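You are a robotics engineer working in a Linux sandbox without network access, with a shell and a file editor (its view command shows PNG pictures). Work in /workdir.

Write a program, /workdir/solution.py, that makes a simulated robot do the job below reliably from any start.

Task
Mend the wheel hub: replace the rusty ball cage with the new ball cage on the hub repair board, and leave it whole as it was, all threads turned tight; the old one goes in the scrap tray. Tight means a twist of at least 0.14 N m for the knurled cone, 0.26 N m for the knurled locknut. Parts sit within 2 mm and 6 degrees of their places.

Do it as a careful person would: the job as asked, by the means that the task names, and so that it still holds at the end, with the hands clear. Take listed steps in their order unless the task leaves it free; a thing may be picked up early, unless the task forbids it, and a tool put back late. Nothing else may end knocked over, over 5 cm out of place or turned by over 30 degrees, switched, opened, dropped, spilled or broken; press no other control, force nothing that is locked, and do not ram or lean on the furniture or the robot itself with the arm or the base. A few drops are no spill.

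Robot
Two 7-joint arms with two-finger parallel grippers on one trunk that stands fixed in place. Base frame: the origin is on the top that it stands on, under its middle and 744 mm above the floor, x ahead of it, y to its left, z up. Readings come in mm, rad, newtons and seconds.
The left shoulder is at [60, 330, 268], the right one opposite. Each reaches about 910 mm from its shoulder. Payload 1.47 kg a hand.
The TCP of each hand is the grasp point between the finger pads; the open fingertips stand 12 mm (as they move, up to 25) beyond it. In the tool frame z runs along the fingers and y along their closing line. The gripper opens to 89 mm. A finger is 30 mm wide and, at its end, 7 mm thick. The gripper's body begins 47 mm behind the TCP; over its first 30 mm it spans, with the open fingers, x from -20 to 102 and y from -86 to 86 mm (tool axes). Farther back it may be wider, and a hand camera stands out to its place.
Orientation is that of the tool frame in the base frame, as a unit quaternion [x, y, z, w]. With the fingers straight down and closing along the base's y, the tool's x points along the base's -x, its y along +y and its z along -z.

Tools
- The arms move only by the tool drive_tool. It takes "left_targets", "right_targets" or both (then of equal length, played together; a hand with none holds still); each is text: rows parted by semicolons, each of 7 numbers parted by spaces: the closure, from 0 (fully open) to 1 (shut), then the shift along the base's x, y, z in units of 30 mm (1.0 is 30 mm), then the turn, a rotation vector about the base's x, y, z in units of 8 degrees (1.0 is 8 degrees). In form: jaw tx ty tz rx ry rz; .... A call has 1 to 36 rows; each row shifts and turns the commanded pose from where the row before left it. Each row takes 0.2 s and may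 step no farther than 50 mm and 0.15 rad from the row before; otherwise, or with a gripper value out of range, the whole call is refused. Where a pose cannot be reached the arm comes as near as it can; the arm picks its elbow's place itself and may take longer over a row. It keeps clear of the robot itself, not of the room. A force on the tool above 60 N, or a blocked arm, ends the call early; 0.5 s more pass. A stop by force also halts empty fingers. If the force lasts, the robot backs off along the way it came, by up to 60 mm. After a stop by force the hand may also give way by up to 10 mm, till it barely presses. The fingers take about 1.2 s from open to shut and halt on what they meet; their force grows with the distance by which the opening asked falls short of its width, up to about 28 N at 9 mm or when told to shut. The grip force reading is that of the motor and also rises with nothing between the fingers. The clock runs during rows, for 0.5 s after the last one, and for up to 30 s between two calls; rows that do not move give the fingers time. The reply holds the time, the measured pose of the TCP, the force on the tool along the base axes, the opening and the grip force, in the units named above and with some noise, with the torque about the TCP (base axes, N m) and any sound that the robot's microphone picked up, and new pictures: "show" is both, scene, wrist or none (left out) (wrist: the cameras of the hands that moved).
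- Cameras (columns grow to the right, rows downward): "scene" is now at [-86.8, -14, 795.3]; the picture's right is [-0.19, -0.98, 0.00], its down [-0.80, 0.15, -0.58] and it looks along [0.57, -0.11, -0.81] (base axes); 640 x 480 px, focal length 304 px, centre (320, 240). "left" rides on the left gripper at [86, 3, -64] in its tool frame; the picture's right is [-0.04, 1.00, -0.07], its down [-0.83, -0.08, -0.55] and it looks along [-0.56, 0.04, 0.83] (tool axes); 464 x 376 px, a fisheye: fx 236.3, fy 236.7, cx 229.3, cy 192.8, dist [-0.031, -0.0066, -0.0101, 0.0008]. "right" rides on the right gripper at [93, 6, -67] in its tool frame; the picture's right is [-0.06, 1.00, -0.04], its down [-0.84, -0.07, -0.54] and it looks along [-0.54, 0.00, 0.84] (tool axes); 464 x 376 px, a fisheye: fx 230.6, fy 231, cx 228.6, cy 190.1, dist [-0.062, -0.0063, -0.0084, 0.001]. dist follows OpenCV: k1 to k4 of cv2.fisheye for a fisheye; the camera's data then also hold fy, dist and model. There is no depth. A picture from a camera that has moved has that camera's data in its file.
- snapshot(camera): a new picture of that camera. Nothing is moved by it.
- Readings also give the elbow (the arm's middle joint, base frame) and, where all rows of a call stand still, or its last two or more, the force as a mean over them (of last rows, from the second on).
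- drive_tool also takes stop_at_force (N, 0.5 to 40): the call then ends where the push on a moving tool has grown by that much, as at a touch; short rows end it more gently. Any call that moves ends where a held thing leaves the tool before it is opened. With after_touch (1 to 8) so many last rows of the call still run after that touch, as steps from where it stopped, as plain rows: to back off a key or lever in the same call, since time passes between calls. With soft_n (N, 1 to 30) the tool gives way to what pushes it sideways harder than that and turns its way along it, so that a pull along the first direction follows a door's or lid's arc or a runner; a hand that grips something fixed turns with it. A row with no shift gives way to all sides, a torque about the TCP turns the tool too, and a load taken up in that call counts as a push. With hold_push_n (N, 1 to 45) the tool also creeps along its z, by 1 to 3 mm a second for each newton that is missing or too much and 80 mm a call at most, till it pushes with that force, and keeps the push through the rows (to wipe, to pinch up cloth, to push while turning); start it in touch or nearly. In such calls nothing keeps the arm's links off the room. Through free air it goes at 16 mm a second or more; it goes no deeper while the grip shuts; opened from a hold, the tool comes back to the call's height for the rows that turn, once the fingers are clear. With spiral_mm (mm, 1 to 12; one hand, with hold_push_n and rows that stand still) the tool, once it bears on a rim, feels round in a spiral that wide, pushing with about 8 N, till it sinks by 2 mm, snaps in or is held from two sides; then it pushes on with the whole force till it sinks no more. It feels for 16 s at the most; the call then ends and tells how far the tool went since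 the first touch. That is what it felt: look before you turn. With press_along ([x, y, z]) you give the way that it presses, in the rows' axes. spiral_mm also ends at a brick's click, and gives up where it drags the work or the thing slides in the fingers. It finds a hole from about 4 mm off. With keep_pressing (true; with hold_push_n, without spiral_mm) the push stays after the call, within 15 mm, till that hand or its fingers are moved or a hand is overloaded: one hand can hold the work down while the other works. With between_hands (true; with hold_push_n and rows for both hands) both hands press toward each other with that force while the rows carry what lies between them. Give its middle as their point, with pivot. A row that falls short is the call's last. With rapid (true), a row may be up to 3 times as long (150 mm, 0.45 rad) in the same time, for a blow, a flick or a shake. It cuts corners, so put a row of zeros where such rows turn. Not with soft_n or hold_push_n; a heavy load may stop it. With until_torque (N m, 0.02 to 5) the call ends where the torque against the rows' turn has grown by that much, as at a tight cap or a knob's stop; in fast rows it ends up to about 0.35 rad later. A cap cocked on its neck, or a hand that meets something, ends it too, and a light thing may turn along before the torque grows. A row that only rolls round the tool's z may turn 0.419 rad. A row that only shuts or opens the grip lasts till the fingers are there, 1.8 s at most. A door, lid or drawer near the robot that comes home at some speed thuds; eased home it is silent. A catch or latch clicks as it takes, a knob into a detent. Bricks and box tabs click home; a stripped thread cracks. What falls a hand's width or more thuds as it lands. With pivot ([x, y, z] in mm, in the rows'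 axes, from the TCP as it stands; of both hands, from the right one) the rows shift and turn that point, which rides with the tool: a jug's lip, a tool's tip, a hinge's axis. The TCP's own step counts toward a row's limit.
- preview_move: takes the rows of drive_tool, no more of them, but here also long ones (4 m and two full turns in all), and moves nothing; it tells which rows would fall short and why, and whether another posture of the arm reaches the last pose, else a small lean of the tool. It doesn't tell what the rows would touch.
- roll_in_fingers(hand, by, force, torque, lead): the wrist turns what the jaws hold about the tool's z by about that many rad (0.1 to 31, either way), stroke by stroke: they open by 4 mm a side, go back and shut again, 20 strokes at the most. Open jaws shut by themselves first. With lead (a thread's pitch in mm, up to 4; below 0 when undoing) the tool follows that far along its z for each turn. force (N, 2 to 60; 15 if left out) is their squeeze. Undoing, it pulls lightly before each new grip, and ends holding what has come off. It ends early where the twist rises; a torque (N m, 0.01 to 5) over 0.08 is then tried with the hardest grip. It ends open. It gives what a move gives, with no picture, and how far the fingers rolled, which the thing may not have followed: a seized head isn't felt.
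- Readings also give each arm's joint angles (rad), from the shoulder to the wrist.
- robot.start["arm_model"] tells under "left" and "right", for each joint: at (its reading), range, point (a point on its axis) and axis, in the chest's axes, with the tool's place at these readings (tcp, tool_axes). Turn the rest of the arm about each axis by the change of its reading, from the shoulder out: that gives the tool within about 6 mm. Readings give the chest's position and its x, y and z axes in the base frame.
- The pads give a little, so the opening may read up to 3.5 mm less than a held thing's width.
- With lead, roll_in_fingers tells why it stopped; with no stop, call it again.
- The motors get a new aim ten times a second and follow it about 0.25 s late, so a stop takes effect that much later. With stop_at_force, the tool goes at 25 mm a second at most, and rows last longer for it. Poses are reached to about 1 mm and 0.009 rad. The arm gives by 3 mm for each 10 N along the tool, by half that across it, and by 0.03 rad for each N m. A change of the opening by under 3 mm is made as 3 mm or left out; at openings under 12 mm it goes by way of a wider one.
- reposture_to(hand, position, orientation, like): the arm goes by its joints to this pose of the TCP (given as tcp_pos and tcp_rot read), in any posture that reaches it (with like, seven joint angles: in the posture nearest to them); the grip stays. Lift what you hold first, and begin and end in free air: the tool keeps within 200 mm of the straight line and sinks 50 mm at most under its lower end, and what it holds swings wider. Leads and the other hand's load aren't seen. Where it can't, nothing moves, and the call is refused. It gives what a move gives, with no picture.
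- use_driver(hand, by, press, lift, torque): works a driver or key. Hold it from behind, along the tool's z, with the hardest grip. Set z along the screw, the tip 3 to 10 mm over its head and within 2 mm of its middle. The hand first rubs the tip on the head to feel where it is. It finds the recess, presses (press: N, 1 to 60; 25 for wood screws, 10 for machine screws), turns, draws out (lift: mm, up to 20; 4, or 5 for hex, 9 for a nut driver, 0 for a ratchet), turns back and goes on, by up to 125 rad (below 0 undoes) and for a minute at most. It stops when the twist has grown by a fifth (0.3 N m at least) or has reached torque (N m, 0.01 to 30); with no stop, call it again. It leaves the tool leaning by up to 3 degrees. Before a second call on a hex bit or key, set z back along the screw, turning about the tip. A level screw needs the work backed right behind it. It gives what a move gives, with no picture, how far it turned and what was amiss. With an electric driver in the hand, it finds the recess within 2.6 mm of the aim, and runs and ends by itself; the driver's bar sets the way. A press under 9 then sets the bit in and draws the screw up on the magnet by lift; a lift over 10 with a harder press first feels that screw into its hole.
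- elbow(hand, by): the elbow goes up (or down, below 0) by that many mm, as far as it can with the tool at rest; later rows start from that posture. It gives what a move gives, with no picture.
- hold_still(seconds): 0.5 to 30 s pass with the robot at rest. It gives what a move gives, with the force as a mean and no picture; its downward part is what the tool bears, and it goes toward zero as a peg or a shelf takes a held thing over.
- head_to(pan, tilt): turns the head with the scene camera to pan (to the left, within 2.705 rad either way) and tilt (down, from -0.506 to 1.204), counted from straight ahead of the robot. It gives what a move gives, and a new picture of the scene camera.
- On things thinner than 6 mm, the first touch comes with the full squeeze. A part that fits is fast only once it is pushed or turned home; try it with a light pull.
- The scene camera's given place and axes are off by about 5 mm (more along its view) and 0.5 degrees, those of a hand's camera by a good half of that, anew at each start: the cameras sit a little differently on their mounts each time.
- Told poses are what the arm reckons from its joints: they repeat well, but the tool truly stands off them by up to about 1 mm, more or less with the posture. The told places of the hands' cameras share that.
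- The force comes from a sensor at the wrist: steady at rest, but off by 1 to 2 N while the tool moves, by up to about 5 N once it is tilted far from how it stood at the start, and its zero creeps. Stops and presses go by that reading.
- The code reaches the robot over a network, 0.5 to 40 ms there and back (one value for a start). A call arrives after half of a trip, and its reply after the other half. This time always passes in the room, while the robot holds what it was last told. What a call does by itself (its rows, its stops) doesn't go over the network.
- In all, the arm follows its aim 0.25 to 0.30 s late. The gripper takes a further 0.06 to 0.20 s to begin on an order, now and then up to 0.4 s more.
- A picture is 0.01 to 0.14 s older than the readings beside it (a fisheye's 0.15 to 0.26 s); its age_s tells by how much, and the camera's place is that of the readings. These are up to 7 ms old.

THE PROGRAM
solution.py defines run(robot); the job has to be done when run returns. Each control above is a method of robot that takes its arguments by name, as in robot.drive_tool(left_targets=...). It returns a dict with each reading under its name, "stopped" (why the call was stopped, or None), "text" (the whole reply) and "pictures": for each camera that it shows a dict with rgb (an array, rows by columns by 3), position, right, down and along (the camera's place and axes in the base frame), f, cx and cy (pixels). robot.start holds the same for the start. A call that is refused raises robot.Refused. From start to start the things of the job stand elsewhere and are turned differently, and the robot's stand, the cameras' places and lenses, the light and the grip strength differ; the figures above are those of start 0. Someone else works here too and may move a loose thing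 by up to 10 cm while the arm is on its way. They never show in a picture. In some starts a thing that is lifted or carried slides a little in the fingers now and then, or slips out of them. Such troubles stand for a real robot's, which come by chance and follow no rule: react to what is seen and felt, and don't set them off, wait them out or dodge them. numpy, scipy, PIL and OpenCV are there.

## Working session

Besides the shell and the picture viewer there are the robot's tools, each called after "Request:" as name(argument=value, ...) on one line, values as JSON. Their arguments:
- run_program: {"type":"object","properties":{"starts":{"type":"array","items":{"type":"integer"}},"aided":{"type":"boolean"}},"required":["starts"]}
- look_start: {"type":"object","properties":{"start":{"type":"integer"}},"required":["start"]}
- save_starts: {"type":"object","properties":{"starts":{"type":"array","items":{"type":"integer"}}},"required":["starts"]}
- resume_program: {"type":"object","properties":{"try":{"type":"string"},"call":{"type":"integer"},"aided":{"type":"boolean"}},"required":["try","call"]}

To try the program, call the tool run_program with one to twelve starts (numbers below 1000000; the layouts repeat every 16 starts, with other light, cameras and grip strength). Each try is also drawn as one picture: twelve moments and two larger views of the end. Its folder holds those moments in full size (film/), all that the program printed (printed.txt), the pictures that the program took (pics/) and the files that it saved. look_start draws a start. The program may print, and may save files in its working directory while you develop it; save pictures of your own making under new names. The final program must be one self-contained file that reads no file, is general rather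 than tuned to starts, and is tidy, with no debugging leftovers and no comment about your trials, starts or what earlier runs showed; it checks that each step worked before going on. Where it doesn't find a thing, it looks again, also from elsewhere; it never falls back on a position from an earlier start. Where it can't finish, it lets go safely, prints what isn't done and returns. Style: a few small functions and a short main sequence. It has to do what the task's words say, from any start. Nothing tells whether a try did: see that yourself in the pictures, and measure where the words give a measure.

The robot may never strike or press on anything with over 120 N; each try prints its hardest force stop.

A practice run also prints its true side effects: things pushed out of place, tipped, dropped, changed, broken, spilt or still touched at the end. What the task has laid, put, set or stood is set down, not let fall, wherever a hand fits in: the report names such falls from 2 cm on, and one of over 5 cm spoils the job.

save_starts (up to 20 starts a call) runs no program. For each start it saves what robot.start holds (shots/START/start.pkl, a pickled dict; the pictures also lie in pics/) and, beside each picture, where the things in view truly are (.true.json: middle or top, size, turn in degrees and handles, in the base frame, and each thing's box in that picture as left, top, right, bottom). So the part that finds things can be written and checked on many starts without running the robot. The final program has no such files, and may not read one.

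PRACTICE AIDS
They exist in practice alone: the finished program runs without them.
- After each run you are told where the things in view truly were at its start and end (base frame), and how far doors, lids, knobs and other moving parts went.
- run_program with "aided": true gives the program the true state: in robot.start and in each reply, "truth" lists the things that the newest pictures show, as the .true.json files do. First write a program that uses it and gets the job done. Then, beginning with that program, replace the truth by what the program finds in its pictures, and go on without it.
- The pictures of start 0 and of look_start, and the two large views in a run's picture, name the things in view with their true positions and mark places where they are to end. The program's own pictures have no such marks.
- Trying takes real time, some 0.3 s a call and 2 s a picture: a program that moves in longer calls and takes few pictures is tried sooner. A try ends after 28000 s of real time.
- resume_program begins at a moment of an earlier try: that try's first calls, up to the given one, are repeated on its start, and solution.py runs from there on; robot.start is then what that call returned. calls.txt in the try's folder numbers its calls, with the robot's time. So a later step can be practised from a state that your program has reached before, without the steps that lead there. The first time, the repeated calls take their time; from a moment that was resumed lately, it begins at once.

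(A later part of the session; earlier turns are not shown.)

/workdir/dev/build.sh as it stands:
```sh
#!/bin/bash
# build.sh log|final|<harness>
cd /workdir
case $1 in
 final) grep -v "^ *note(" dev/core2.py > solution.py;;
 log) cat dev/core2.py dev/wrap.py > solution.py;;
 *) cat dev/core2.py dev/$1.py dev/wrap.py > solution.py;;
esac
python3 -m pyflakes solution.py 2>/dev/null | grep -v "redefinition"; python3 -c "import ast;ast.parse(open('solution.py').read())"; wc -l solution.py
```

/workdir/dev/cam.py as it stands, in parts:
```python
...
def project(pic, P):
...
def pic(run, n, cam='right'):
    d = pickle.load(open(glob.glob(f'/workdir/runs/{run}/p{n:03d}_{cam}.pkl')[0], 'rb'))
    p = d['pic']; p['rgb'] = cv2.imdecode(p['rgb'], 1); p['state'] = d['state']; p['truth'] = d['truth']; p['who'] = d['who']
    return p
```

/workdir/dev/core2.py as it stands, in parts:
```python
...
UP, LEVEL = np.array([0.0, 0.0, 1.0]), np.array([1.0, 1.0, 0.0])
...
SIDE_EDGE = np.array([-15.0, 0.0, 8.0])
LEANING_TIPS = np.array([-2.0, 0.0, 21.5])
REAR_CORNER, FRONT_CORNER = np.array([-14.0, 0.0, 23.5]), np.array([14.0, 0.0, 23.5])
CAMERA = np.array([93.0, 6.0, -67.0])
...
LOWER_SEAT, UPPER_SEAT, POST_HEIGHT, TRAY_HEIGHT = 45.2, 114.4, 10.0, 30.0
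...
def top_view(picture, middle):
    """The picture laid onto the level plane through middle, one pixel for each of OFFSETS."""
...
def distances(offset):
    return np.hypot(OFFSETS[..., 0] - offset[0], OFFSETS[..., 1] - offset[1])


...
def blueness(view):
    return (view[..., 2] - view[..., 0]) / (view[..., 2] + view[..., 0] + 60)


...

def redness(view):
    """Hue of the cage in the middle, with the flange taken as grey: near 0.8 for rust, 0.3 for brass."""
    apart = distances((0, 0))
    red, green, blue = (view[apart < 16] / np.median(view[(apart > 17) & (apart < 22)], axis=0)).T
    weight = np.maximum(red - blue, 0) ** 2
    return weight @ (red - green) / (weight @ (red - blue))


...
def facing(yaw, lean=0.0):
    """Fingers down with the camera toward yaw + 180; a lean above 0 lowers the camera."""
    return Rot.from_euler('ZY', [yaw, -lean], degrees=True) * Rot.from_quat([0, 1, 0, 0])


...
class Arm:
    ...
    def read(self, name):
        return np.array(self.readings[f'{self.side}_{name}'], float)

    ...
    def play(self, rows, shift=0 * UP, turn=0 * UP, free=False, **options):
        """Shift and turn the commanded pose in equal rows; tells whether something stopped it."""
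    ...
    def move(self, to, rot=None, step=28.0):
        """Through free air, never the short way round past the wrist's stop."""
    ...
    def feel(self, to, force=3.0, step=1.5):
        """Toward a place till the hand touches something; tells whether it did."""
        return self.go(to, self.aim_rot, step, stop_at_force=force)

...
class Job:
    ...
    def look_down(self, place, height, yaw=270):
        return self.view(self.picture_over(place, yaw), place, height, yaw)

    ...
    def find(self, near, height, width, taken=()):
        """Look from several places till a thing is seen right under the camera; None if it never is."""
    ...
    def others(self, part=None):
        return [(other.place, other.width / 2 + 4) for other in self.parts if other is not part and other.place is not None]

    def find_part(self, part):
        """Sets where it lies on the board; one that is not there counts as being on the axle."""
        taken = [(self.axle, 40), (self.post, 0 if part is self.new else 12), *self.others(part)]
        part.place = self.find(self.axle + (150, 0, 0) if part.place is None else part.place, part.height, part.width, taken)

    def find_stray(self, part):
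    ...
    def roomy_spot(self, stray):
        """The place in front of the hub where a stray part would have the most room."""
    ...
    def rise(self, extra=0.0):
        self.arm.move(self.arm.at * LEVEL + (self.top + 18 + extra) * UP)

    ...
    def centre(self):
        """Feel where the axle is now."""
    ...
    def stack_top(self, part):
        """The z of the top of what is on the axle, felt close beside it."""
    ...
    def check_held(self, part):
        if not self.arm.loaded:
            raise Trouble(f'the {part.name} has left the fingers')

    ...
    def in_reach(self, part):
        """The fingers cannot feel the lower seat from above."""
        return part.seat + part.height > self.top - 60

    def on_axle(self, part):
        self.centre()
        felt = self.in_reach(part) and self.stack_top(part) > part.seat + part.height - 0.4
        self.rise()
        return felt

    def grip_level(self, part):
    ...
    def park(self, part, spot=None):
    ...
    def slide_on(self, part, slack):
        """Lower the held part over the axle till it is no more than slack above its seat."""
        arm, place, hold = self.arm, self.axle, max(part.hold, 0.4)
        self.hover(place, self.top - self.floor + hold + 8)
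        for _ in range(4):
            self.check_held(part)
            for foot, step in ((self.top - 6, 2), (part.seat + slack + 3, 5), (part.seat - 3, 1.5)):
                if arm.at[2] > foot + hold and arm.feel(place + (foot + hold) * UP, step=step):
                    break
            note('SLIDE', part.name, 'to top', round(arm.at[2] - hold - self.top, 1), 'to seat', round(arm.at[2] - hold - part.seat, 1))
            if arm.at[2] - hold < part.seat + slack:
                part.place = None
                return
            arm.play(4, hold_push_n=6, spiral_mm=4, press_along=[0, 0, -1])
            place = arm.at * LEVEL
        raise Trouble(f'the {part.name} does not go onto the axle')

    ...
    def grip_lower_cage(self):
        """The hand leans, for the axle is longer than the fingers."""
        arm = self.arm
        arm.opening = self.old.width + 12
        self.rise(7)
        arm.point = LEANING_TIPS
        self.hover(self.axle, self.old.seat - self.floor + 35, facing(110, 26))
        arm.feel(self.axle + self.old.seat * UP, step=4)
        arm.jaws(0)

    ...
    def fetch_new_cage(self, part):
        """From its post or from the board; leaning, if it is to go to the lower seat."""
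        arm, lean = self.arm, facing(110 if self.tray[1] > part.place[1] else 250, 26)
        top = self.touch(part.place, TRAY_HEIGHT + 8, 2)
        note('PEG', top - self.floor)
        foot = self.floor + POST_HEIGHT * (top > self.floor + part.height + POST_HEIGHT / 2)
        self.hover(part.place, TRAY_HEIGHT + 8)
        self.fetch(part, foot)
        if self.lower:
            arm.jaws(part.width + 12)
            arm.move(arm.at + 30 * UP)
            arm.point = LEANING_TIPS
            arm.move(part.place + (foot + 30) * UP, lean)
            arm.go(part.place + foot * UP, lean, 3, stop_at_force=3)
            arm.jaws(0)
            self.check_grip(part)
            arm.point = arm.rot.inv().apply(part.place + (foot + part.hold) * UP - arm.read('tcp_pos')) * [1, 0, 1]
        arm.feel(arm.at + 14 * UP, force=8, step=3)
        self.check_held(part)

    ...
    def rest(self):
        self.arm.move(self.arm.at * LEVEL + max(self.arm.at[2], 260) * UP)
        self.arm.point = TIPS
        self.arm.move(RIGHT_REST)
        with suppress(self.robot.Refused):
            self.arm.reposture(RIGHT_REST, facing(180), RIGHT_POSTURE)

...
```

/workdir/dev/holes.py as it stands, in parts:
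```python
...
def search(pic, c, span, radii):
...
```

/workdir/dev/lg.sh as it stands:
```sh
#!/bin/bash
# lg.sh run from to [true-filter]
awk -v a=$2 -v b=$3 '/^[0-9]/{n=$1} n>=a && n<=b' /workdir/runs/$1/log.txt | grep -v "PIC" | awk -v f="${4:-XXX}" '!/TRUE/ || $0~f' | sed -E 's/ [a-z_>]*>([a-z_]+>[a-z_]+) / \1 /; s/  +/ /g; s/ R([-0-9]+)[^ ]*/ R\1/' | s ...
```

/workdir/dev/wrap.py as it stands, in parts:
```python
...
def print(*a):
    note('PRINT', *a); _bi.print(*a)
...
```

```bash
cd /workdir && grep -l "roll_in_fingers" runs/*/calls.txt | head; grep -h "roll_in_fingers" runs/*/log.txt 2>/dev/null | cut -c1-330 | tail -8; grep -h -i "roll" runs/00[1-9]*/printed.txt | cut -c1-300 | tail -12; cat dev/undo.py | head -30; cat dev/x_seat.py | head -60
```

```text
runs/003_start0/calls.txt
runs/005_start3/calls.txt
runs/005_start8/calls.txt
runs/006_start3/calls.txt
runs/007_start3/calls.txt
runs/011_start2/calls.txt
runs/013_start0/calls.txt
runs/013_start1/calls.txt
runs/013_start10/calls.txt
runs/013_start11/calls.txt
84 104s  roll_in_fingers 359.9,-218.4,167 R178.1,0,0 F0,0.1,0 T0 g34.8/0.1 by=1.5 force=60 torque=0.45 lead=1 fingers rolled: 0.017 | strokes: 2 | stopped: the twist at the wrist rose to the torque asked for
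100 120s  roll_in_fingers 319.6,-219.6,159.9 R94,0,0 F0.2,-0.2,-0.1 T0 g33.2/0 by=1.5 force=60 torque=0.45 lead=1 fingers rolled: 1.501 | strokes: 2
96 108s  roll_in_fingers 322.9,-221.3,175.8 R94.4,-0.1,-0.1 F0.3,-0.1,-0.1 T0 g38.7/0 by=1.5 force=60 torque=0.45 lead=1 fingers rolled: 1.501 | strokes: 2
96 110s  roll_in_fingers 321.3,-240.1,161.1 R94.5,0.1,-0.1 F0.2,-0.1,-0.4 T0 g33.1/0.1 by=1.5 force=60 torque=0.45 lead=1 fingers rolled: 1.501 | strokes: 2
96 103s  roll_in_fingers 351.1,-249.4,163.9 R94.2,0,-0.2 F0.1,0.1,-0.3 T-0.01 g34/0 by=1.5 force=60 torque=0.45 lead=1 fingers rolled: 1.501 | strokes: 2
96 116s  roll_in_fingers 335.4,-231.3,168.1 R93.8,0.2,0 F-0.1,-0.2,0.1 T0 g35.1/0.1 by=1.5 force=60 torque=0.45 lead=1 fingers rolled: 1.501 | strokes: 2
100 124s  roll_in_fingers 324.4,-206.1,163 R94.3,-0.2,-0 F-0.1,-0.3,-0.1 T0 g34.8/0.2 by=1.5 force=60 torque=0.45 lead=1 fingers rolled: 1.501 | strokes: 2
69 90s  roll_in_fingers 321.7,-254.3,181.1 R174.6,0.2,0.2 F0,0.1,-0.2 T0 g38.5/0 by=1.5 force=60 torque=0.45 lead=1 fingers rolled: 0.017 | strokes: 2 | stopped: the twist at the wrist rose to the torque asked for
 149.3 r roll {'by': -6.28, 'lead': -1.5} at [ 348.8 -233.3  184.4] [-179.8   -0.3   -0.1] F [0.2 0.2 0.1] T [-0.03  0.02  0.  ] gap 38.5 0.1 
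      | fingers rolled: -6.283
 174.4 r roll {'by': -6.28, 'lead': -1.5} at [ 348.8 -233.   185.7] [-0.1  0.5 -0.3] F [-0.3 -0.1  0. ] T [ 0.   -0.06  0.  ] gap 38.5 0.0 
      | fingers rolled: -6.283
 207.3 r roll {'by': -6.28, 'lead': -1.5} at [ 349.1 -232.7  187.2] [ 0.3  0.8 -0.8] F [ 0.  -0.2  0.3] T [ 0.02 -0.02  0.  ] gap 38.5 0.1 
      | fingers rolled: -6.283
 240.2 r roll {'by': -6.28, 'lead': -1.5} at [ 349.8 -232.6  188.2] [ 0.2  0.8 -1.1] F [-0.3 -0.5  0.4] T [ 0.08 -0.05  0.  ] gap 38.5 0.0 
      | fingers rolled: -6.283
 257.8 r roll {'by': -6.28, 'lead': -1.5} at [ 348.8 -232.7  194. ] [50.5  1.4 -0.2] F [ 0.  -0.1 -0.2] T [ 0.01 -0.01 -0.01] gap 25.5 28.0 it has come off its thread and is still held
      | fingers rolled: -4.014
import sys,re
for r in sys.argv[1:]:
    out='';on=False;last={};k=0
    for l in open(f'/workdir/runs/{r}/log.txt'):
        if l[0].isdigit():
            if on: out+='c%s n%s) '%(last.get('cone'),last.get('locknut')); on=False
            if 'unscrew>roll' in l and k<7:
                if not k: out+='@%s c%s n%s st%s '%(l.split()[0],last.get('cone'),last.get('locknut'),last.get('stand'))
                k+=1
                T=re.search(r' T(\S+)',l).group(1); R=re.search(r' R([-0-9]+)',l).group(1)
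                out+='(%d T%s%s '%(int(R)%360,T,'!' if 'row ' in l else ''); on=True
        m=re.match(r' +TRUE (?:knurled|axle) (\w+).*yaw (\S+)',l)
        if m: last[m.group(1)]=int(float(m.group(2)))%360
    print(r,out)

def quick(robot):
    job = Job(robot); arm = job.arm; left = job.left
    T = {t['name']: t for t in robot.start['truth']}
    st = T['axle stand']; job.axle = np.array([*st['centre'][:2], 0.]); job.floor, job.top = st['foot_top_z']; k = job.scale = st['size'][2] / 152
    job.parts = job.nut, job.spacer, job.cone = [Part(n, w * k, h * k, job.floor + s * k, o * k, t) for n, w, h, s, o, t in (
        ('locknut', 24.1, 8.0, 138.6, -2.0, 0.26), ('spacer', 18.0, 8.0, 130.6, 0.4, 0), ('cone', 25.0, 14.2, 116.4, 5.8, 0.14))]
    job.shell = None
    left.move(left.at * LEVEL + LEFT_REST[2] * UP); left.move(LEFT_REST)
    job.rest(); job.hold_stand(); job.centre()
    def yaws():
        job.picture(); return ' '.join('%s%d' % (t['name'].split()[1][:2], t['yaw'] % 360) for t in _state['truth'] if 'knurled' in t['name'] or 'axle s' in t['name'])
    def twist(way, n, by=2.5):
        out = []
        for i in range(n):
            arm.play(1, 0 * UP, way * np.radians(by) * UP); out.append(round(-way * arm.read('torque')[2] * 100))
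        return ' '.join(map(str, out))
    return job, arm, yaws, twist

_full = run
def run(robot):
    y = [t for t in robot.start['truth'] if t['name'] == 'axle stand'][0]['centre'][1]
    if abs(y + 249) < 2 or abs(y + 219) < 2 or abs(y + 211) < 2: return _full(robot)
    job, arm, yaws, twist = quick(robot)
    nut, cone = job.nut, job.cone
    def grip(): job.grip(nut, nut.seat + nut.hold, 180)
    job.run_down(nut); grip(); arm.roll(205, step=4); grip()
    out, felt = [yaws()], []
    for i in range(330):
        t = np.median(felt[-3:]) if felt else 0
        arm.play(1, 0 * UP, -np.radians(1.5 if max(felt + [0]) < 0.09 else 0.2 if t < 0.13 else 0) * UP)
        felt.append(arm.read('torque')[2])
        if i % 110 == 109: out += [yaws(), 'sum %.1f max %.2f p90 %.2f;' % (sum(felt), max(felt), np.percentile(felt, 90))]
    note('RES gentle', *out)
    note('RES on', twist(-1, 4, 1), yaws())
    note('RES loosen', twist(1, 12, 1.5), yaws())
    arm.jaws(35); job.rise(); job.let_go()
```

```bash
cd /workdir && cp dev/core2.py dev/core2_v33.py && python3 - <<'E'
s=open('dev/core2.py').read()
old="""        foot = self.floor + POST_HEIGHT * (top > self.floor + part.height + POST_HEIGHT / 2)
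"""
new="""        on_post = top > self.floor + part.height + POST_HEIGHT / 2
        foot = self.floor + POST_HEIGHT * on_post
"""
assert old in s; s=s.replace(old,new)
old="""            arm.point = LEANING_TIPS
            arm.move(part.place + (foot + 30) * UP, lean)
"""
new="""            arm.point = LEANING_TIPS if on_post else LOW_TIPS
            arm.move(part.place + (foot + 30) * UP, lean)
"""
assert old in s; s=s.replace(old,new)
old="LEANING_TIPS = np.array([-2.0, 0.0, 21.5])\n"
new="LEANING_TIPS, LOW_TIPS = np.array([-2.0, 0.0, 21.5]), np.array([4.5, 0.0, 21.5])\n"
assert old in s; s=s.replace(old,new)
open('dev/core2.py','w').write(s)
E
cat > dev/x_board.py <<'E'

_put_on = Job.put_on
_once = []
def put_on(self, part):
    if part is self.new and not _once:
        _once.append(1)
        lower, self.lower = self.lower, False
        self.find_part(part); self.fetch_new_cage(part); self.rise(6)
        spot = self.roomy_spot(self.axle + (150, 0, 0))
        self.arm.move(spot + self.arm.at[2] * UP, facing(180))
        self.park(part, spot); self.lower = lower; self.rest()
    _put_on(self, part)
Job.put_on = put_on
E
dev/build.sh x_board; for f in runs/03[01]_start*/log.txt; do s=${f#*start}; s=${s%%/*}; echo -n "$((s%16)):$(grep -h RUST $f | head -1| cut -c8-11)/$(grep -h FLOOR $f | head -1 | awk '{printf "%.2f",$4}') "; done
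```

```text
974 solution.py
5:/0.98 6:0.77/0.96 7:0.28/1.05 8:0.26/1.06 9:0.23/1.01 10:0.07/0.93 11:0.91/1.00 12:1.04/0.94 13:0.88/0.97 14:0.94/0.94 15:1.06/1.07 0:0.20/1.07 5:0.28/0.99 15:1.08/1.07 1:0.27/0.94 2:0.27/0.93 3:0.76/1.00 4:0.99/1.01 5:0.17/0.98 6:0.87/0.96 7:0.29/1.05 8:0.24/1.06 9:0.22/1.01 10:0.25/0.94 
```

Request:
run_program(starts=[160,161,165,168,170], aided=true)

```text
start 160: the program ran to its end; ended at 1385 s after 904 calls; force stops 0; side effects: none; picture: runs/034_start160/film.png
truly, at the start (base frame, mm): ball cage middle [547.0, -259.0, 23.0], turned 1.0 degrees; hub shell middle [346.0, -234.0, 98.0], turned -12.0 degrees; ball cage middle [346.0, -234.0, 136.0], turned -12.0 degrees; axle spacer middle [346.0, -234.0, 153.0], turned -12.0 degrees; knurled cone middle [346.0, -234.0, 141.0], turned -12.0 degrees; knurled locknut middle [346.0, -234.0, 163.0], turned 59.0 degrees; overhaul scrap top [547.0, -112.0, 13.0], turned -173.0 degrees; wheel hub leaflet middle [321.0, 121.0, 129.0], turned -10.0 degrees; axle stand middle [346.0, -234.0, 90.0], turned -12.0 degrees; hub repair board middle [401.0, -216.0, 21.0], turned 1.0 degrees; scrap tray middle [547.0, -112.0, 22.0], turned -173.0 degrees
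truly, at the end (base frame, mm): ball cage middle [348.0, -237.0, 61.0], turned 55.0 degrees; hub shell middle [349.0, -238.0, 98.0], turned -11.0 degrees; knurled cone middle [348.0, -238.0, 141.0], turned 85.0 degrees; knurled locknut middle [348.0, -238.0, 162.0], turned -149.0 degrees; rusty ball cage middle [546.0, -116.0, 16.0], turned 57.0 degrees; overhaul scrap top [548.0, -114.0, 13.0], turned -173.0 degrees; axle stand middle [348.0, -238.0, 90.0], turned -12.0 degrees; wheel hub leaflet middle [321.0, 121.0, 129.0], turned -10.0 degrees; hub repair board middle [402.0, -219.0, 21.0], turned 2.0 degrees; scrap tray middle [548.0, -114.0, 22.0], turned -173.0 degrees
Trouble: nothing is felt at [ 459. -203.    0.].
Trouble: the fingers do not get hold of the new cage.
The cone took a twist of 0.29 N m.
The locknut took a twist of 0.34 N m.
The hub is together again.

start 161: the program ran to its end; ended at 1472 s after 935 calls; force stops 0; side effects: none; picture: runs/034_start161/film.png
truly, at the start (base frame, mm): ball cage middle [508.0, -258.0, 22.0], turned 173.0 degrees; hub shell middle [320.0, -238.0, 86.0], turned -13.0 degrees; knurled cone middle [320.0, -238.0, 124.0], turned -13.0 degrees; knurled locknut middle [320.0, -238.0, 142.0], turned -13.0 degrees; overhaul scrap top [495.0, -128.0, 12.0], turned -177.0 degrees; wheel hub leaflet middle [319.0, 87.0, 126.0], turned 4.0 degrees; axle stand middle [320.0, -238.0, 80.0], turned -13.0 degrees; scrap tray middle [495.0, -128.0, 22.0], turned -177.0 degrees; hub repair board middle [369.0, -217.0, 20.0], turned 1.0 degrees
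truly, at the end (base frame, mm): ball cage middle [323.0, -240.0, 54.0], turned -137.0 degrees; hub shell middle [265.0, -124.0, 42.0], turned -11.0 degrees; ball cage middle [265.0, -124.0, 75.0], turned -12.0 degrees; axle spacer middle [458.0, -317.0, 12.0], turned -11.0 degrees; knurled cone middle [458.0, -261.0, 15.0], turned 150.0 degrees; knurled locknut middle [418.0, -287.0, 12.0], turned 151.0 degrees; rusty ball cage middle [493.0, -130.0, 16.0], turned 57.0 degrees; overhaul scrap top [496.0, -129.0, 12.0], turned -177.0 degrees; axle stand middle [323.0, -240.0, 80.0], turned -14.0 degrees; wheel hub leaflet middle [319.0, 87.0, 126.0], turned 4.0 degrees; hub repair board middle [370.0, -219.0, 20.0], turned 1.0 degrees; scrap tray middle [496.0, -129.0, 22.0], turned -177.0 degrees
Trouble: the new cage has left the fingers.
Trouble: the new cage cannot be picked up where it lies.
Trouble: the new cage cannot be picked up where it lies.
Trouble: the new cage cannot be picked up where it lies.
Trouble: the new cage cannot be picked up where it lies.
Not done: put on the new cage, and the steps after that.

start 165: the program ran to its end; ended at 1124 s after 758 calls; force stops 0; side effects: none; picture: runs/034_start165/film.png
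truly, at the start (base frame, mm): ball cage middle [520.0, -218.0, 22.0], turned 6.0 degrees; hub shell middle [335.0, -230.0, 91.0], turned 4.0 degrees; ball cage middle [335.0, -230.0, 125.0], turned 4.0 degrees; axle spacer middle [335.0, -230.0, 142.0], turned 4.0 degrees; knurled cone middle [335.0, -230.0, 131.0], turned 4.0 degrees; knurled locknut middle [335.0, -230.0, 150.0], turned -151.0 degrees; overhaul scrap top [451.0, -136.0, 13.0], turned -142.0 degrees; wheel hub leaflet middle [361.0, 131.0, 137.0], turned -2.0 degrees; scrap tray middle [451.0, -136.0, 22.0], turned -142.0 degrees; hub repair board middle [385.0, -195.0, 20.0], turned 8.0 degrees; axle stand middle [335.0, -230.0, 84.0], turned 4.0 degrees; folded blue t-shirt middle [788.0, 0.0, 48.0]; folded blue t-shirt middle [792.0, -4.0, 28.0]
truly, at the end (base frame, mm): ball cage middle [338.0, -237.0, 57.0], turned 48.0 degrees; hub shell middle [339.0, -236.0, 91.0], turned 6.0 degrees; ball cage middle [338.0, -237.0, 125.0], turned 6.0 degrees; axle spacer middle [338.0, -237.0, 141.0], turned 62.0 degrees; knurled cone middle [338.0, -237.0, 131.0], turned -51.0 degrees; knurled locknut middle [338.0, -237.0, 149.0], turned 129.0 degrees; rusty ball cage middle [451.0, -136.0, 16.0], turned 79.0 degrees; overhaul scrap top [453.0, -137.0, 13.0], turned -142.0 degrees; wheel hub leaflet middle [361.0, 131.0, 137.0], turned -2.0 degrees; axle stand middle [338.0, -237.0, 84.0], turned 5.0 degrees; hub repair board middle [387.0, -197.0, 20.0], turned 8.0 degrees; scrap tray middle [453.0, -137.0, 22.0], turned -142.0 degrees
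The cone took a twist of 0.26 N m.
The locknut took a twist of 0.30 N m.
The hub is together again.

start 168: the program ran to its end; ended at 1270 s after 821 calls; force stops 0; side effects: none; picture: runs/034_start168/film.png
truly, at the start (base frame, mm): ball cage middle [507.0, -309.0, 22.0], turned -5.0 degrees; hub shell middle [323.0, -254.0, 97.0], turned 1.0 degrees; ball cage middle [323.0, -254.0, 134.0], turned 1.0 degrees; axle spacer middle [323.0, -254.0, 152.0], turned 1.0 degrees; knurled cone middle [323.0, -254.0, 140.0], turned 1.0 degrees; knurled locknut middle [323.0, -254.0, 160.0], turned 1.0 degrees; overhaul scrap top [513.0, -226.0, 13.0], turned -178.0 degrees; wheel hub leaflet middle [408.0, 77.0, 129.0], turned -5.0 degrees; scrap tray middle [513.0, -226.0, 24.0], turned -178.0 degrees; axle stand middle [323.0, -254.0, 90.0], turned 1.0 degrees; hub repair board middle [373.0, -253.0, 20.0], turned -5.0 degrees; folded blue t-shirt middle [770.0, -122.0, 47.0]; folded blue t-shirt middle [771.0, -127.0, 27.0]; folded blue t-shirt middle [774.0, -119.0, 7.0]
truly, at the end (base frame, mm): ball cage middle [325.0, -260.0, 61.0], turned -83.0 degrees; hub shell middle [325.0, -260.0, 97.0], turned 2.0 degrees; ball cage middle [325.0, -260.0, 134.0], turned 2.0 degrees; axle spacer middle [325.0, -260.0, 152.0], turned 67.0 degrees; knurled cone middle [325.0, -260.0, 140.0], turned 130.0 degrees; knurled locknut middle [325.0, -260.0, 160.0], turned 140.0 degrees; rusty ball cage middle [513.0, -230.0, 17.0], turned 72.0 degrees; overhaul scrap top [515.0, -230.0, 13.0], turned -178.0 degrees; axle stand middle [325.0, -260.0, 90.0], turned 2.0 degrees; hub repair board middle [374.0, -258.0, 20.0], turned -5.0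 degrees; wheel hub leaflet middle [408.0, 77.0, 129.0], turned -5.0 degrees; scrap tray middle [515.0, -230.0, 24.0], turned -178.0 degrees; bicycle bell middle [253.0, 428.0, 43.0], turned 43.0 degrees
The cone took a twist of 0.30 N m.
The locknut took a twist of 0.30 N m.
The hub is together again.

start 170: the program ran to its end; ended at 1209 s after 812 calls; force stops 0; side effects: none; picture: runs/034_start170/film.png
truly, at the start (base frame, mm): ball cage middle [565.0, -239.0, 15.0], turned -9.0 degrees; hub shell middle [332.0, -214.0, 80.0], turned -4.0 degrees; ball cage middle [332.0, -214.0, 112.0], turned -4.0 degrees; knurled cone middle [332.0, -214.0, 117.0], turned -4.0 degrees; knurled locknut middle [332.0, -214.0, 136.0], turned 146.0 degrees; overhaul scrap top [555.0, -306.0, 6.0], turned -8.0 degrees; wheel hub leaflet middle [311.0, 60.0, 114.0], turned -3.0 degrees; hub repair board middle [427.0, -195.0, 13.0], turned 0.0 degrees; axle stand middle [332.0, -214.0, 73.0], turned -4.0 degrees; scrap tray middle [555.0, -306.0, 15.0], turned -8.0 degrees
truly, at the end (base frame, mm): ball cage middle [332.0, -221.0, 47.0], turned 166.0 degrees; hub shell middle [332.0, -221.0, 80.0], turned -5.0 degrees; ball cage middle [332.0, -221.0, 112.0], turned -5.0 degrees; knurled cone middle [332.0, -221.0, 117.0], turned 135.0 degrees; knurled locknut middle [332.0, -221.0, 135.0], turned 138.0 degrees; rusty ball cage middle [551.0, -311.0, 9.0], turned 62.0 degrees; overhaul scrap top [552.0, -314.0, 6.0], turned -10.0 degrees; axle stand middle [332.0, -221.0, 73.0], turned -6.0 degrees; scrap tray middle [552.0, -314.0, 15.0], turned -10.0 degrees; wheel hub leaflet middle [311.0, 60.0, 114.0], turned -3.0 degrees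; hub repair board middle [429.0, -197.0, 13.0], turned 0.0 degrees
The cone took a twist of 0.24 N m.
The locknut took a twist of 0.27 N m.
The hub is together again.
```

```bash
cd /workdir; for s in 160 161; do echo == $s; awk '/^[0-9]/{n=$1} /^# (PEG|PRINT|STRAY|SLIDE new|LIES)/{print n, $0}' runs/034_start$s/log.txt | cut -c1-110; done; grep -h "SLIDE new" runs/034_start{165,168,170}/log.txt
```

```text
== 160
332 # PEG 17.799802402568762
377 # PRINT Trouble: nothing is felt at [ 459. -203.    0.].
427 # PEG 13.399851802321752
441 # PRINT Trouble: the fingers do not get hold of the new cage.
488 # STRAY 0.73 [ 423.51 -144.58    0.  ] 6
524 # STRAY 0.73 [ 460.51 -200.58    0.  ] 6
533 # LIES 270 27.5
537 # LIES 180 27.5
558 # PEG 7.700000001778353
584 # SLIDE new cage to top -114.7 to seat -0.0
734 # PRINT The cone took a twist of 0.29 N m.
894 # PRINT The locknut took a twist of 0.34 N m.
904 # PRINT The hub is together again.
== 161
368 # PEG 16.099802402173587
413 # PEG 6.199654204692955
439 # SLIDE new cage to top -96.5 to seat 3.4
440 # PRINT Trouble: the new cage has left the fingers.
490 # STRAY 0.27 [ 329.46 -143.79    0.  ] 27
558 # PRINT Trouble: the new cage cannot be picked up where it lies.
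608 # STRAY 0.26 [ 328.33 -143.1     0.  ] 27
676 # PRINT Trouble: the new cage cannot be picked up where it lies.
726 # STRAY 0.26 [ 325.69 -144.88    0.  ] 27
794 # PRINT Trouble: the new cage cannot be picked up where it lies.
844 # STRAY 0.26 [ 324.46 -146.29    0.  ] 27
931 # PRINT Trouble: the new cage cannot be picked up where it lies.
935 # PRINT Not done: put on the new cage, and the steps after that.
# SLIDE new cage to top -104.8 to seat 0.1
# SLIDE new cage to top -109.5 to seat 4.0
# SLIDE new cage to top -113.7 to seat -0.2
# SLIDE new cage to top -97.7 to seat 2.2
# SLIDE new cage to top -100.1 to seat -0.2
```

```bash
cd /workdir && dev/lg.sh 034_start160 374 377 "ball cage" 130; dev/lg.sh 034_start160 426 441 "ball cage" 130; echo; dev/lg.sh 034_start161 429 470 "ball cage" 140 | grep -vE "rest>|picture"
```

```text
# LOOK 28 0.94 [ 458.95 -202.75 0. ]
375 hover>move 459.6,-202.7,220.4 R180 F0.1,0.3,0 g0/22.6 
376 hover>move 459.7,-202.4,71 R-179 F0.2,0.3,0.3 g0/22.7 
 ball cage 459 -201 13 tilt 0
377 touch>feel 459.1,-202.5,34.6 R-179 F0.3,0.1,0 g0/22.6 
 ball cage 423 -143 13 tilt 0
# PRINT Trouble: nothing is felt at [ 459. -203. 0.].
426 hover>move 547.3,-260.3,70.5 R179 F0.4,0.4,0 g0/22.8 
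427 touch>feel 547.9,-259.5,46.5 R179 F0.2,0.2,0.4 g0/21.6 row 14: TOUCH
# PEG 13.399851802321752
428 hover>move 546.3,-260.2,46.4 R179 F0.3,0.2,0.1 g0/22.8 
429 hover>move 546.9,-260,71.4 R179 F0.4,0.2,-0.1 g0/22.9 
430 hover>move 546.8,-259.2,71 R-141 F0.1,0.3,-0.2 g41.3/0.1 
431 hover>move 546.8,-259.8,71.1 R-141 F0.1,0.2,-0.2 g41.3/0.1 
432 fetch>feel 546.6,-259.7,43.3 R-141 F0.2,0,0 g41.3/0 
433 pinch>jaws 546.5,-259.7,43.2 R-141 F0.2,0,-0.1 g41.3/0.1 
434 pinch>roll 546.6,-259.7,43.3 R-141 F0.2,0,0 g41.3/0 
435 fetch>pinch 546.6,-259.7,43.3 R-141 F0.3,0.1,0 g41.3/0 
436 pinch>jaws 547.4,-260.3,44.8 R-141 F1.1,-0.9,2.3 g13.1/28.1 
437 pinch>jaws 546.7,-260,43.7 R-141 F0.2,0,-0.1 g40.6/0.1 
438 pinch>roll 546.6,-259.8,44 R128 F0.1,0.5,-0.3 g40.6/0 
439 fetch>pinch 547.3,-261.1,43.7 R128 F0.3,0.3,0 g40.6/0 
440 pinch>jaws 547.4,-260.5,44.6 R128 F0.2,0.5,1.1 g13.1/27.7 
441 check_grip>jaws 547.6,-260.4,43.5 R128 F0.4,0.3,-0.1 g35.5/0 
# PRINT Trouble: the fingers do not get hold of the new cage.

429 fetch_new_cage>move 436.8,-217.2,59.1 R109 F0.2,0,-0.2 g35.9/0.1 
430 bring>fetch_new_cage 436.7,-218.3,36.9 R110 F0.4,-0.4,0.9 g35.9/0.4 row 10: TOUCH
431 fetch_new_cage>jaws 437.6,-218.4,38.2 R110 F0,-0.7,3.6 g22.9/27.8 
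 ball cage 435 -212 12 tilt 2
432 fetch_new_cage>feel 437.1,-217.6,51.9 R110 F0.3,-0.3,-0.4 g22.9/27.3 
 ball cage 435 -211 26 tilt 2
433 rise>move 436.4,-217,205.1 R109 F0.4,-0.2,-0.1 g22.9/27.8 
 ball cage 434 -211 179 tilt 3
434 bring>move 323,-245.7,204.8 R109 F0.7,-0.3,-0.3 g22.9/27.8 
 ball cage 321 -239 179 tilt 3
435 hover>move 323.7,-245.6,205.1 R110 F0.6,-0.3,-0.2 g22.9/28.3 
 ball cage 322 -239 179 tilt 3
436 hover>move 324.3,-245.5,188.4 R109 F0.4,-0.4,-0.1 g22.9/27.6 
 ball cage 322 -239 162 tilt 3
437 slide_on>feel 324.1,-245.3,174.5 R109 F0.4,-0.4,-0.2 g22.9/28 
 ball cage 322 -239 148 tilt 3
438 slide_on>feel 324.1,-245.7,86.1 R110 F0.4,-0.2,-0.2 g22.9/28.4 
 ball cage 322 -239 60 tilt 3
439 slide_on>feel 323.7,-245.9,83.9 R110 F0.4,-0.2,-0.3 g22.9/27.8 row 4: TOUCH
 ball cage 322 -239 58 tilt 3
# SLIDE new cage to top -96.5 to seat 3.4
440 bring>slide_on 326.1,-248.4,85.1 R110 F-1.5,-6.3,10 g8.9/28 hold_push_n=6 spiral_mm=4 press_along=[0, 0, -1] the right tool went since t
 ball cage 323 -239 54 tilt 0
# PRINT Trouble: the new cage has left the fingers.
441 let_go>jaws 326.1,-248.4,85 R110 F0.3,-0.2,-0.4 g16.3/0.1 
# LOOK 24 0.99 [ 322.86 -241.04 0. ]
# LOOK 24 0.99 [ 323.86 -241.04 0. ]
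455 hover>move 323.3,-241.4,197.5 R-179 F0.8,0.5,0.5 g35.5/0 
456 hover>move 322.9,-241,187.1 R-179 F1,0.3,0.5 g35.5/0.2 
457 pinch>jaws 323,-241,187.2 R180 F0.9,0.3,0.5 g35.5/0 
458 pinch>roll 323.3,-241.3,187.3 R-89 F0.9,0.3,0.5 g35.5/0.1 
459 centre>pinch 323.1,-240.7,163.2 R-90 F1.2,0.5,0.5 g35.5/0.1 
460 pinch>jaws 323.3,-240.8,163.1 R-90 F2.1,0.2,0.5 g8.9/27.6 
461 pinch>jaws 323.3,-240.8,163.1 R-90 F1.1,0.3,0.4 g35.5/0 
462 pinch>roll 323.3,-240.6,163.6 R179 F1.1,0.2,0.3 g35.5/0 
463 centre>pinch 323.3,-240.5,163.7 R179 F1.2,0.2,0.3 g35.5/0 
464 pinch>jaws 323.4,-240,163.5 R179 F1.2,2.8,0.4 g8.9/27.7 
 ball cage 323 -240 54 tilt 0
# AXLE [ 323.46 -239.79 0. ] [0.11 1.25 0. ] [ 0.07 -0.63 0.26 2.77 0.18 0.99 0.18] [-0.2 -0.5 -0.9]
465 centre>jaws 322.8,-241.2,163.3 R179 F1.2,0.2,0.3 g30.3/0.1 
466 rise>move 322.9,-241.4,192.8 R179 F1.1,0.2,0.3 g30.3/0 
# LOOK 24 1.0 [ 509.91 -260.89 0. ]
```

```bash
cd /workdir && cat dev/cam.py | head -30; grep PIC runs/034_start161/log.txt | awk '{printf "%s:%s ", $1, $4}' | sed -E 's/[a-z_]*>//g' | cut -c1-900; echo; grep -n "PIC" runs/034_start161/log.txt | sed -n '15,34p' | cut -c1-90
```

```text
import numpy as np, cv2, pickle, json, glob
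from scipy.spatial.transform import Rotation as Rot
np.set_printoptions(suppress=True, precision=2, linewidth=200)
def project(pic, P):
    P = np.asarray(P, float)
    q = (P - pic['position']) @ np.array([pic['right'], pic['down'], pic['along']]).T
    if pic.get('model') == 'fisheye':
        r = np.hypot(q[..., 0], q[..., 1]) + 1e-9
        t = np.arctan2(r, q[..., 2]); k = pic['dist']
        s = t * (1 + k[0] * t**2 + k[1] * t**4 + k[2] * t**6 + k[3] * t**8) / r
    else: s = 1 / q[..., 2]
    return np.stack([pic['cx'] + pic['f'] * s * q[..., 0], pic['cy'] + pic.get('fy', pic['f']) * s * q[..., 1]], -1)
def sample(pic, P):
    uv = project(pic, P).astype(np.float32)
    return cv2.remap(pic['rgb'], uv[..., 0], uv[..., 1], cv2.INTER_CUBIC)
def load(f):
    d = pickle.load(open(f, 'rb')); return list(d['pictures'].values())[0], d
def pic(run, n, cam='right'):
    d = pickle.load(open(glob.glob(f'/workdir/runs/{run}/p{n:03d}_{cam}.pkl')[0], 'rb'))
    p = d['pic']; p['rgb'] = cv2.imdecode(p['rgb'], 1); p['state'] = d['state']; p['truth'] = d['truth']; p['who'] = d['who']
    return p
6:find_board 9:picture 12:picture 16:picture 23:picture 30:picture 33:picture 36:picture 39:picture 42:picture 45:picture 48:picture 51:picture 54:picture 57:picture 164:picture 198:picture 276:picture 292:picture 321:picture 332:picture 359:picture 365:picture 386:picture 410:picture 450:picture 454:picture 469:picture 472:picture 475:picture 478:picture 481:picture 484:picture 487:picture 490:picture 493:picture 568:picture 572:picture 587:picture 590:picture 593:picture 596:picture 599:picture 602:picture 605:picture 608:picture 611:picture 686:picture 690:picture 705:picture 708:picture 711:picture 714:picture 717:picture 720:picture 723:picture 726:picture 729:picture 804:picture 808:picture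 823:picture 826:picture 829:picture 832:picture 835:picture 838:picture 841:picture 844:picture 847:picture 

76:57 PIC right survey>look_round>picture_over>picture
217:164 PIC right take_off>park>free_spot>picture
265:198 PIC right take_off>park>free_spot>picture
376:276 PIC right take_off>park>free_spot>picture
396:292 PIC right find_rust>look_down>picture_over>picture
435:321 PIC right take_off>park>free_spot>picture
454:332 PIC right ray>find>look>look_down>picture_over>picture
493:359 PIC right scrap>in_tray>look_down>picture_over>picture
499:365 PIC right art>find>look>look_down>picture_over>picture
526:386 PIC right on>roomy_spot>look_down>picture_over>picture
555:410 PIC right art>find>look>look_down>picture_over>picture
612:450 PIC right hub>find>look>look_down>picture_over>picture
617:454 PIC right find_hub>look>look_down>picture_over>picture
635:469 PIC right art>find>look>look_down>picture_over>picture
639:472 PIC right art>find>look>look_down>picture_over>picture
643:475 PIC right e>find_stray>look_round>picture_over>picture
646:478 PIC right e>find_stray>look_round>picture_over>picture
649:481 PIC right e>find_stray>look_round>picture_over>picture
652:484 PIC right e>find_stray>look_round>picture_over>picture
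655:487 PIC right e>find_stray>look_round>picture_over>picture
```

```bash
cd /workdir && cat > /tmp/v.py <<'E'
import sys; sys.path.insert(0,'dev')
from cam import *
import re
def crop(p,P,r=26):
    u=project(p,P); 
    c=cv2.getRectSubPix(p['rgb'],(2*r,2*r),(float(u[0]),float(u[1])))
    return cv2.resize(c,(260,260),interpolation=cv2.INTER_CUBIC)
r='034_start161'
a=[crop(pic(r,n),[323,-240,54]) for n in (386,410,450,493)]
b=[crop(pic(r,n),[509,-260,20]) for n in (365,469,386,33)]
cv2.imwrite('/tmp/v.png',np.vstack([np.hstack(a),np.hstack(b)])[...,::-1])
E
python3 /tmp/v.py
```

```text
(no output)
```

View /tmp/v.png

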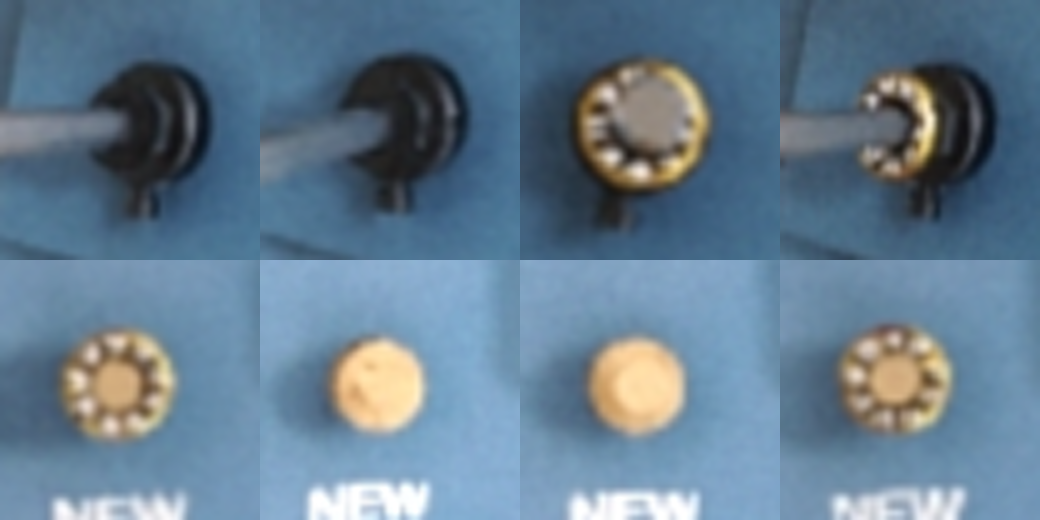

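```bash
cd /workdir && cat > dev/warm_eval.py <<'E'
import sys,re,glob; sys.path.insert(0,'dev')
from cam import pic
import numpy as np
exec(open('dev/core2.py').read().split('# ---------------------------------------------------------------- moving')[0])
for f in sorted(glob.glob('runs/03[0-4]_start*/log.txt')):
    r=f.split('/')[1]; L=open(f).read()
    m=re.search(r'RUST (\S+)',L)
    if not m or not 'grip_lower_cage' in L: continue
    fl,sc=map(float,re.search(r'FLOOR (\S+) (\S+)',L).groups())
    out=[];ax=None;stage=0
    for l in L.split('\n'):
        m=re.match(r'# AXLE \[ *(\S+) +(\S+)',l)
        if m: ax=np.array([float(m[1]),float(m[2]),fl+50*sc])
        if 'grip_lower_cage' in l: stage=2
        if 'SLIDE new' in l: stage=3
        if 'SLIDE hub' in l: break
        if 'RUST' in l: stage=1
        if ' PIC ' in l and stage and 'look_down' in l and 'find_rust' not in l and sum(s==stage for s,_ in out)<1:
            v=top_view(pic(r,int(l.split()[0])),ax); b=blueness(v)[distances((0,0))<17]
            out.append((stage,'%.2f/%.2f'%(np.percentile(b,5),np.percentile(b,15))))
    print(r,*['%s:%s'%({1:'rust',2:'bare',3:'new'}[s],t) for s,t in out])
E
python3 dev/warm_eval.py
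```

```text
030_start103 bare:0.02/0.03 new:-0.24/-0.16
030_start104 bare:-0.01/0.00 new:-0.30/-0.19
030_start105 bare:-0.01/0.02 new:-0.32/-0.22
030_start106 bare:0.00/0.02 new:-0.24/-0.08
030_start112 bare:-0.02/-0.01 new:-0.36/-0.28
031_start101 rust:-0.22/-0.19 bare:0.02/0.03 new:-0.25/-0.17
031_start113 rust:-0.20/-0.18 bare:0.01/0.03 new:-0.24/-0.13
031_start114 rust:-0.20/-0.17 bare:0.03/0.04 new:-0.20/-0.13
031_start117 rust:-0.19/-0.14 bare:0.04/0.05 new:-0.22/-0.06
031_start119 rust:-0.21/-0.19 bare:0.02/0.05 new:-0.26/-0.14
031_start120 rust:-0.24/-0.21 bare:0.01/0.03 new:-0.21/-0.09
031_start121 rust:-0.25/-0.21 bare:0.02/0.04 new:-0.24/-0.17
031_start122 rust:-0.19/-0.17 bare:0.03/0.05 new:-0.22/-0.14
032_start131 rust:-0.28/-0.21 bare:0.03/0.05 new:-0.17/-0.09
032_start132 rust:-0.21/-0.16 bare:0.01/0.02 new:-0.23/-0.15
032_start134 rust:-0.23/-0.18 bare:0.02/0.04 new:-0.22/-0.09
032_start139 rust:-0.26/-0.21 bare:0.00/0.02 new:-0.27/-0.16
032_start140 rust:-0.23/-0.20 bare:-0.02/-0.01 new:-0.28/-0.19
032_start141 rust:-0.25/-0.19 bare:-0.01/0.01 new:-0.30/-0.20
032_start142 rust:-0.28/-0.25 bare:0.01/0.02 new:-0.29/-0.18
032_start143 rust:-0.22/-0.18 bare:0.06/0.07 new:-0.19/-0.12
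033_start144 rust:-0.19/-0.18 bare:-0.01/0.01
033_start145 rust:-0.18/-0.14 bare:0.05/0.08 new:-0.05/-0.01
033_start149 rust:-0.22/-0.19 bare:0.03/0.04 new:-0.26/-0.14
033_start151 rust:-0.21/-0.15 bare:0.03/0.07 new:-0.27/-0.16
033_start152 rust:-0.19/-0.16 bare:0.07/0.09 new:-0.21/-0.09
033_start153 rust:-0.27/-0.25 bare:-0.01/0.00 new:-0.32/-0.22
033_start154 rust:-0.22/-0.20 bare:-0.03/-0.00
034_start160 rust:-0.29/-0.26 bare:-0.04/-0.01 new:-0.33/-0.22
034_start161 rust:-0.21/-0.18 bare:0.01/0.03 new:-0.21/-0.16
034_start165 rust:-0.21/-0.17 bare:0.03/0.05 new:-0.21/-0.11
034_start168 rust:-0.20/-0.18 bare:0.01/0.02 new:-0.13/-0.06
034_start170 rust:-0.18/-0.15 bare:0.03/0.05 new:-0.16/-0.05
```

```bash
cd /workdir && python3 - <<'E'
s=open('dev/core2.py').read()
def rep(old,new):
    global s
    assert s.count(old)==1, old
    s=s.replace(old,new)
rep('''def redness(view):
''','''def shows_cage(view):
    """Brass or rust in the middle, where the bare seat is black."""
    return np.percentile(blueness(view)[distances((0, 0)) < 17], 5) < -0.08


def redness(view):
''')
rep('''        taken = [(self.axle, 40), (self.post, 0 if part is self.new else 12), *self.others(part)]
        part.place = self.find(self.axle + (150, 0, 0) if part.place is None else part.place, part.height, part.width, taken)
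''','''        near = self.axle + (150, 0, 0) if part.place is None else part.place
        on_post = part is self.new and np.linalg.norm(near - self.post) < 20
        taken = [(self.axle, 40), (self.post, 0 if on_post else 12), *self.others(part)]
        part.place = self.find(near, part.height, part.width, taken)
''')
rep('''    def on_axle(self, part):
        self.centre()
        felt = self.in_reach(part) and self.stack_top(part) > part.seat + part.height - 0.4
''','''    def on_axle(self, part):
        if not self.in_reach(part):
            return shows_cage(self.look_down(self.axle, part.seat + part.height - self.floor))
        self.centre()
        felt = self.stack_top(part) > part.seat + part.height - 0.4
''')
rep('''        for _ in range(4):
            self.check_held(part)
            for foot, step in ((self.top - 6, 2), (part.seat + slack + 3, 5), (part.seat - 3, 1.5)):
                if arm.at[2] > foot + hold and arm.feel(place + (foot + hold) * UP, step=step):
                    break
''','''        for _ in range(4):
            for foot, step in ((self.top - 6, 2), (part.seat + slack + 3, 5), (part.seat - 3, 1.5)):
                if arm.emptied or arm.at[2] > foot + hold and arm.feel(place + (foot + hold) * UP, step=step):
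                    break
''')
rep('''            if arm.at[2] - hold < part.seat + slack:
                part.place = None
                return
            arm.play(4,''','''            if arm.at[2] - hold < (part.seat + slack if arm.loaded else self.top - 8):  # what slips out down there stays on
                part.place = None
                return
            self.check_held(part)
            arm.play(4,''')
open('dev/core2.py','w').write(s)
E
cat > /tmp/t.py <<'E'
import sys,re; sys.path.insert(0,'dev')
from cam import pic
exec(open('dev/core2.py').read().split('# ---------------------------------------------------------------- moving')[0])
for r in ('034_start160','034_start161','033_start144','033_start154','033_start153','033_start149','032_start134'):
    L=open(f'runs/{r}/log.txt').read(); fl,sc=map(float,re.search(r'FLOOR (\S+) (\S+)',L).groups()); st=0; out=[]
    for l in L.split('\n'):
        m=re.match(r'# AXLE \[ *(\S+) +(\S+)',l)
        if m: ax=np.array([float(m[1]),float(m[2]),fl+52*sc])
        if 'grip_lower_cage' in l: st=2
        if 'SLIDE new' in l: st=3
        if 'SLIDE hub' in l: break
        if st and ' PIC ' in l and 'hub>' in l:
            v=top_view(pic(r,int(l.split()[0])),ax); out.append('%d:%.2f'%(st,np.percentile(blueness(v)[distances((0,0))<17],5)))
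    print(r,*out[:6])
E
python3 /tmp/t.py
```

```text
034_start160 2:-0.13 2:-0.12 2:-0.12 2:-0.10
034_start161 3:-0.21 3:-0.24 3:-0.21 3:-0.22 3:-0.20 3:-0.22
033_start144 2:-0.01 2:-0.01 2:-0.04 2:-0.02 2:-0.02 2:-0.03
033_start154 2:-0.13 2:-0.08 2:-0.10 2:-0.08 2:-0.13 2:-0.08
033_start153
033_start149
032_start134 3:-0.18 3:-0.17
```

```bash
cd /workdir && cat > /tmp/t.py <<'E'
import sys,re; sys.path.insert(0,'dev')
from cam import pic
exec(open('dev/core2.py').read().split('# ---------------------------------------------------------------- moving')[0])
T=[]
for r in ('034_start160','033_start144','033_start154','034_start161','032_start134'):
    L=open(f'runs/{r}/log.txt').read(); fl,sc=map(float,re.search(r'FLOOR (\S+) (\S+)',L).groups()); st=0; out=[]
    for l in L.split('\n'):
        m=re.match(r'# AXLE \[ *(\S+) +(\S+)',l)
        if m: ax=np.array([float(m[1]),float(m[2]),fl+52*sc])
        if 'grip_lower_cage' in l: st=2
        if 'SLIDE new' in l: st=3
        if 'SLIDE hub' in l: break
        if st and ' PIC ' in l and 'hub>' in l:
            v=top_view(pic(r,int(l.split()[0])),ax); out.append(cv2.resize(v[275:326,275:326],(180,180),interpolation=cv2.INTER_CUBIC))
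    T.append(np.vstack(out[:2]))
cv2.imwrite('/tmp/v.png',np.clip(np.hstack(T),0,255).astype(np.uint8)[...,::-1])
E
python3 /tmp/t.py
```

```text
(no output)
```

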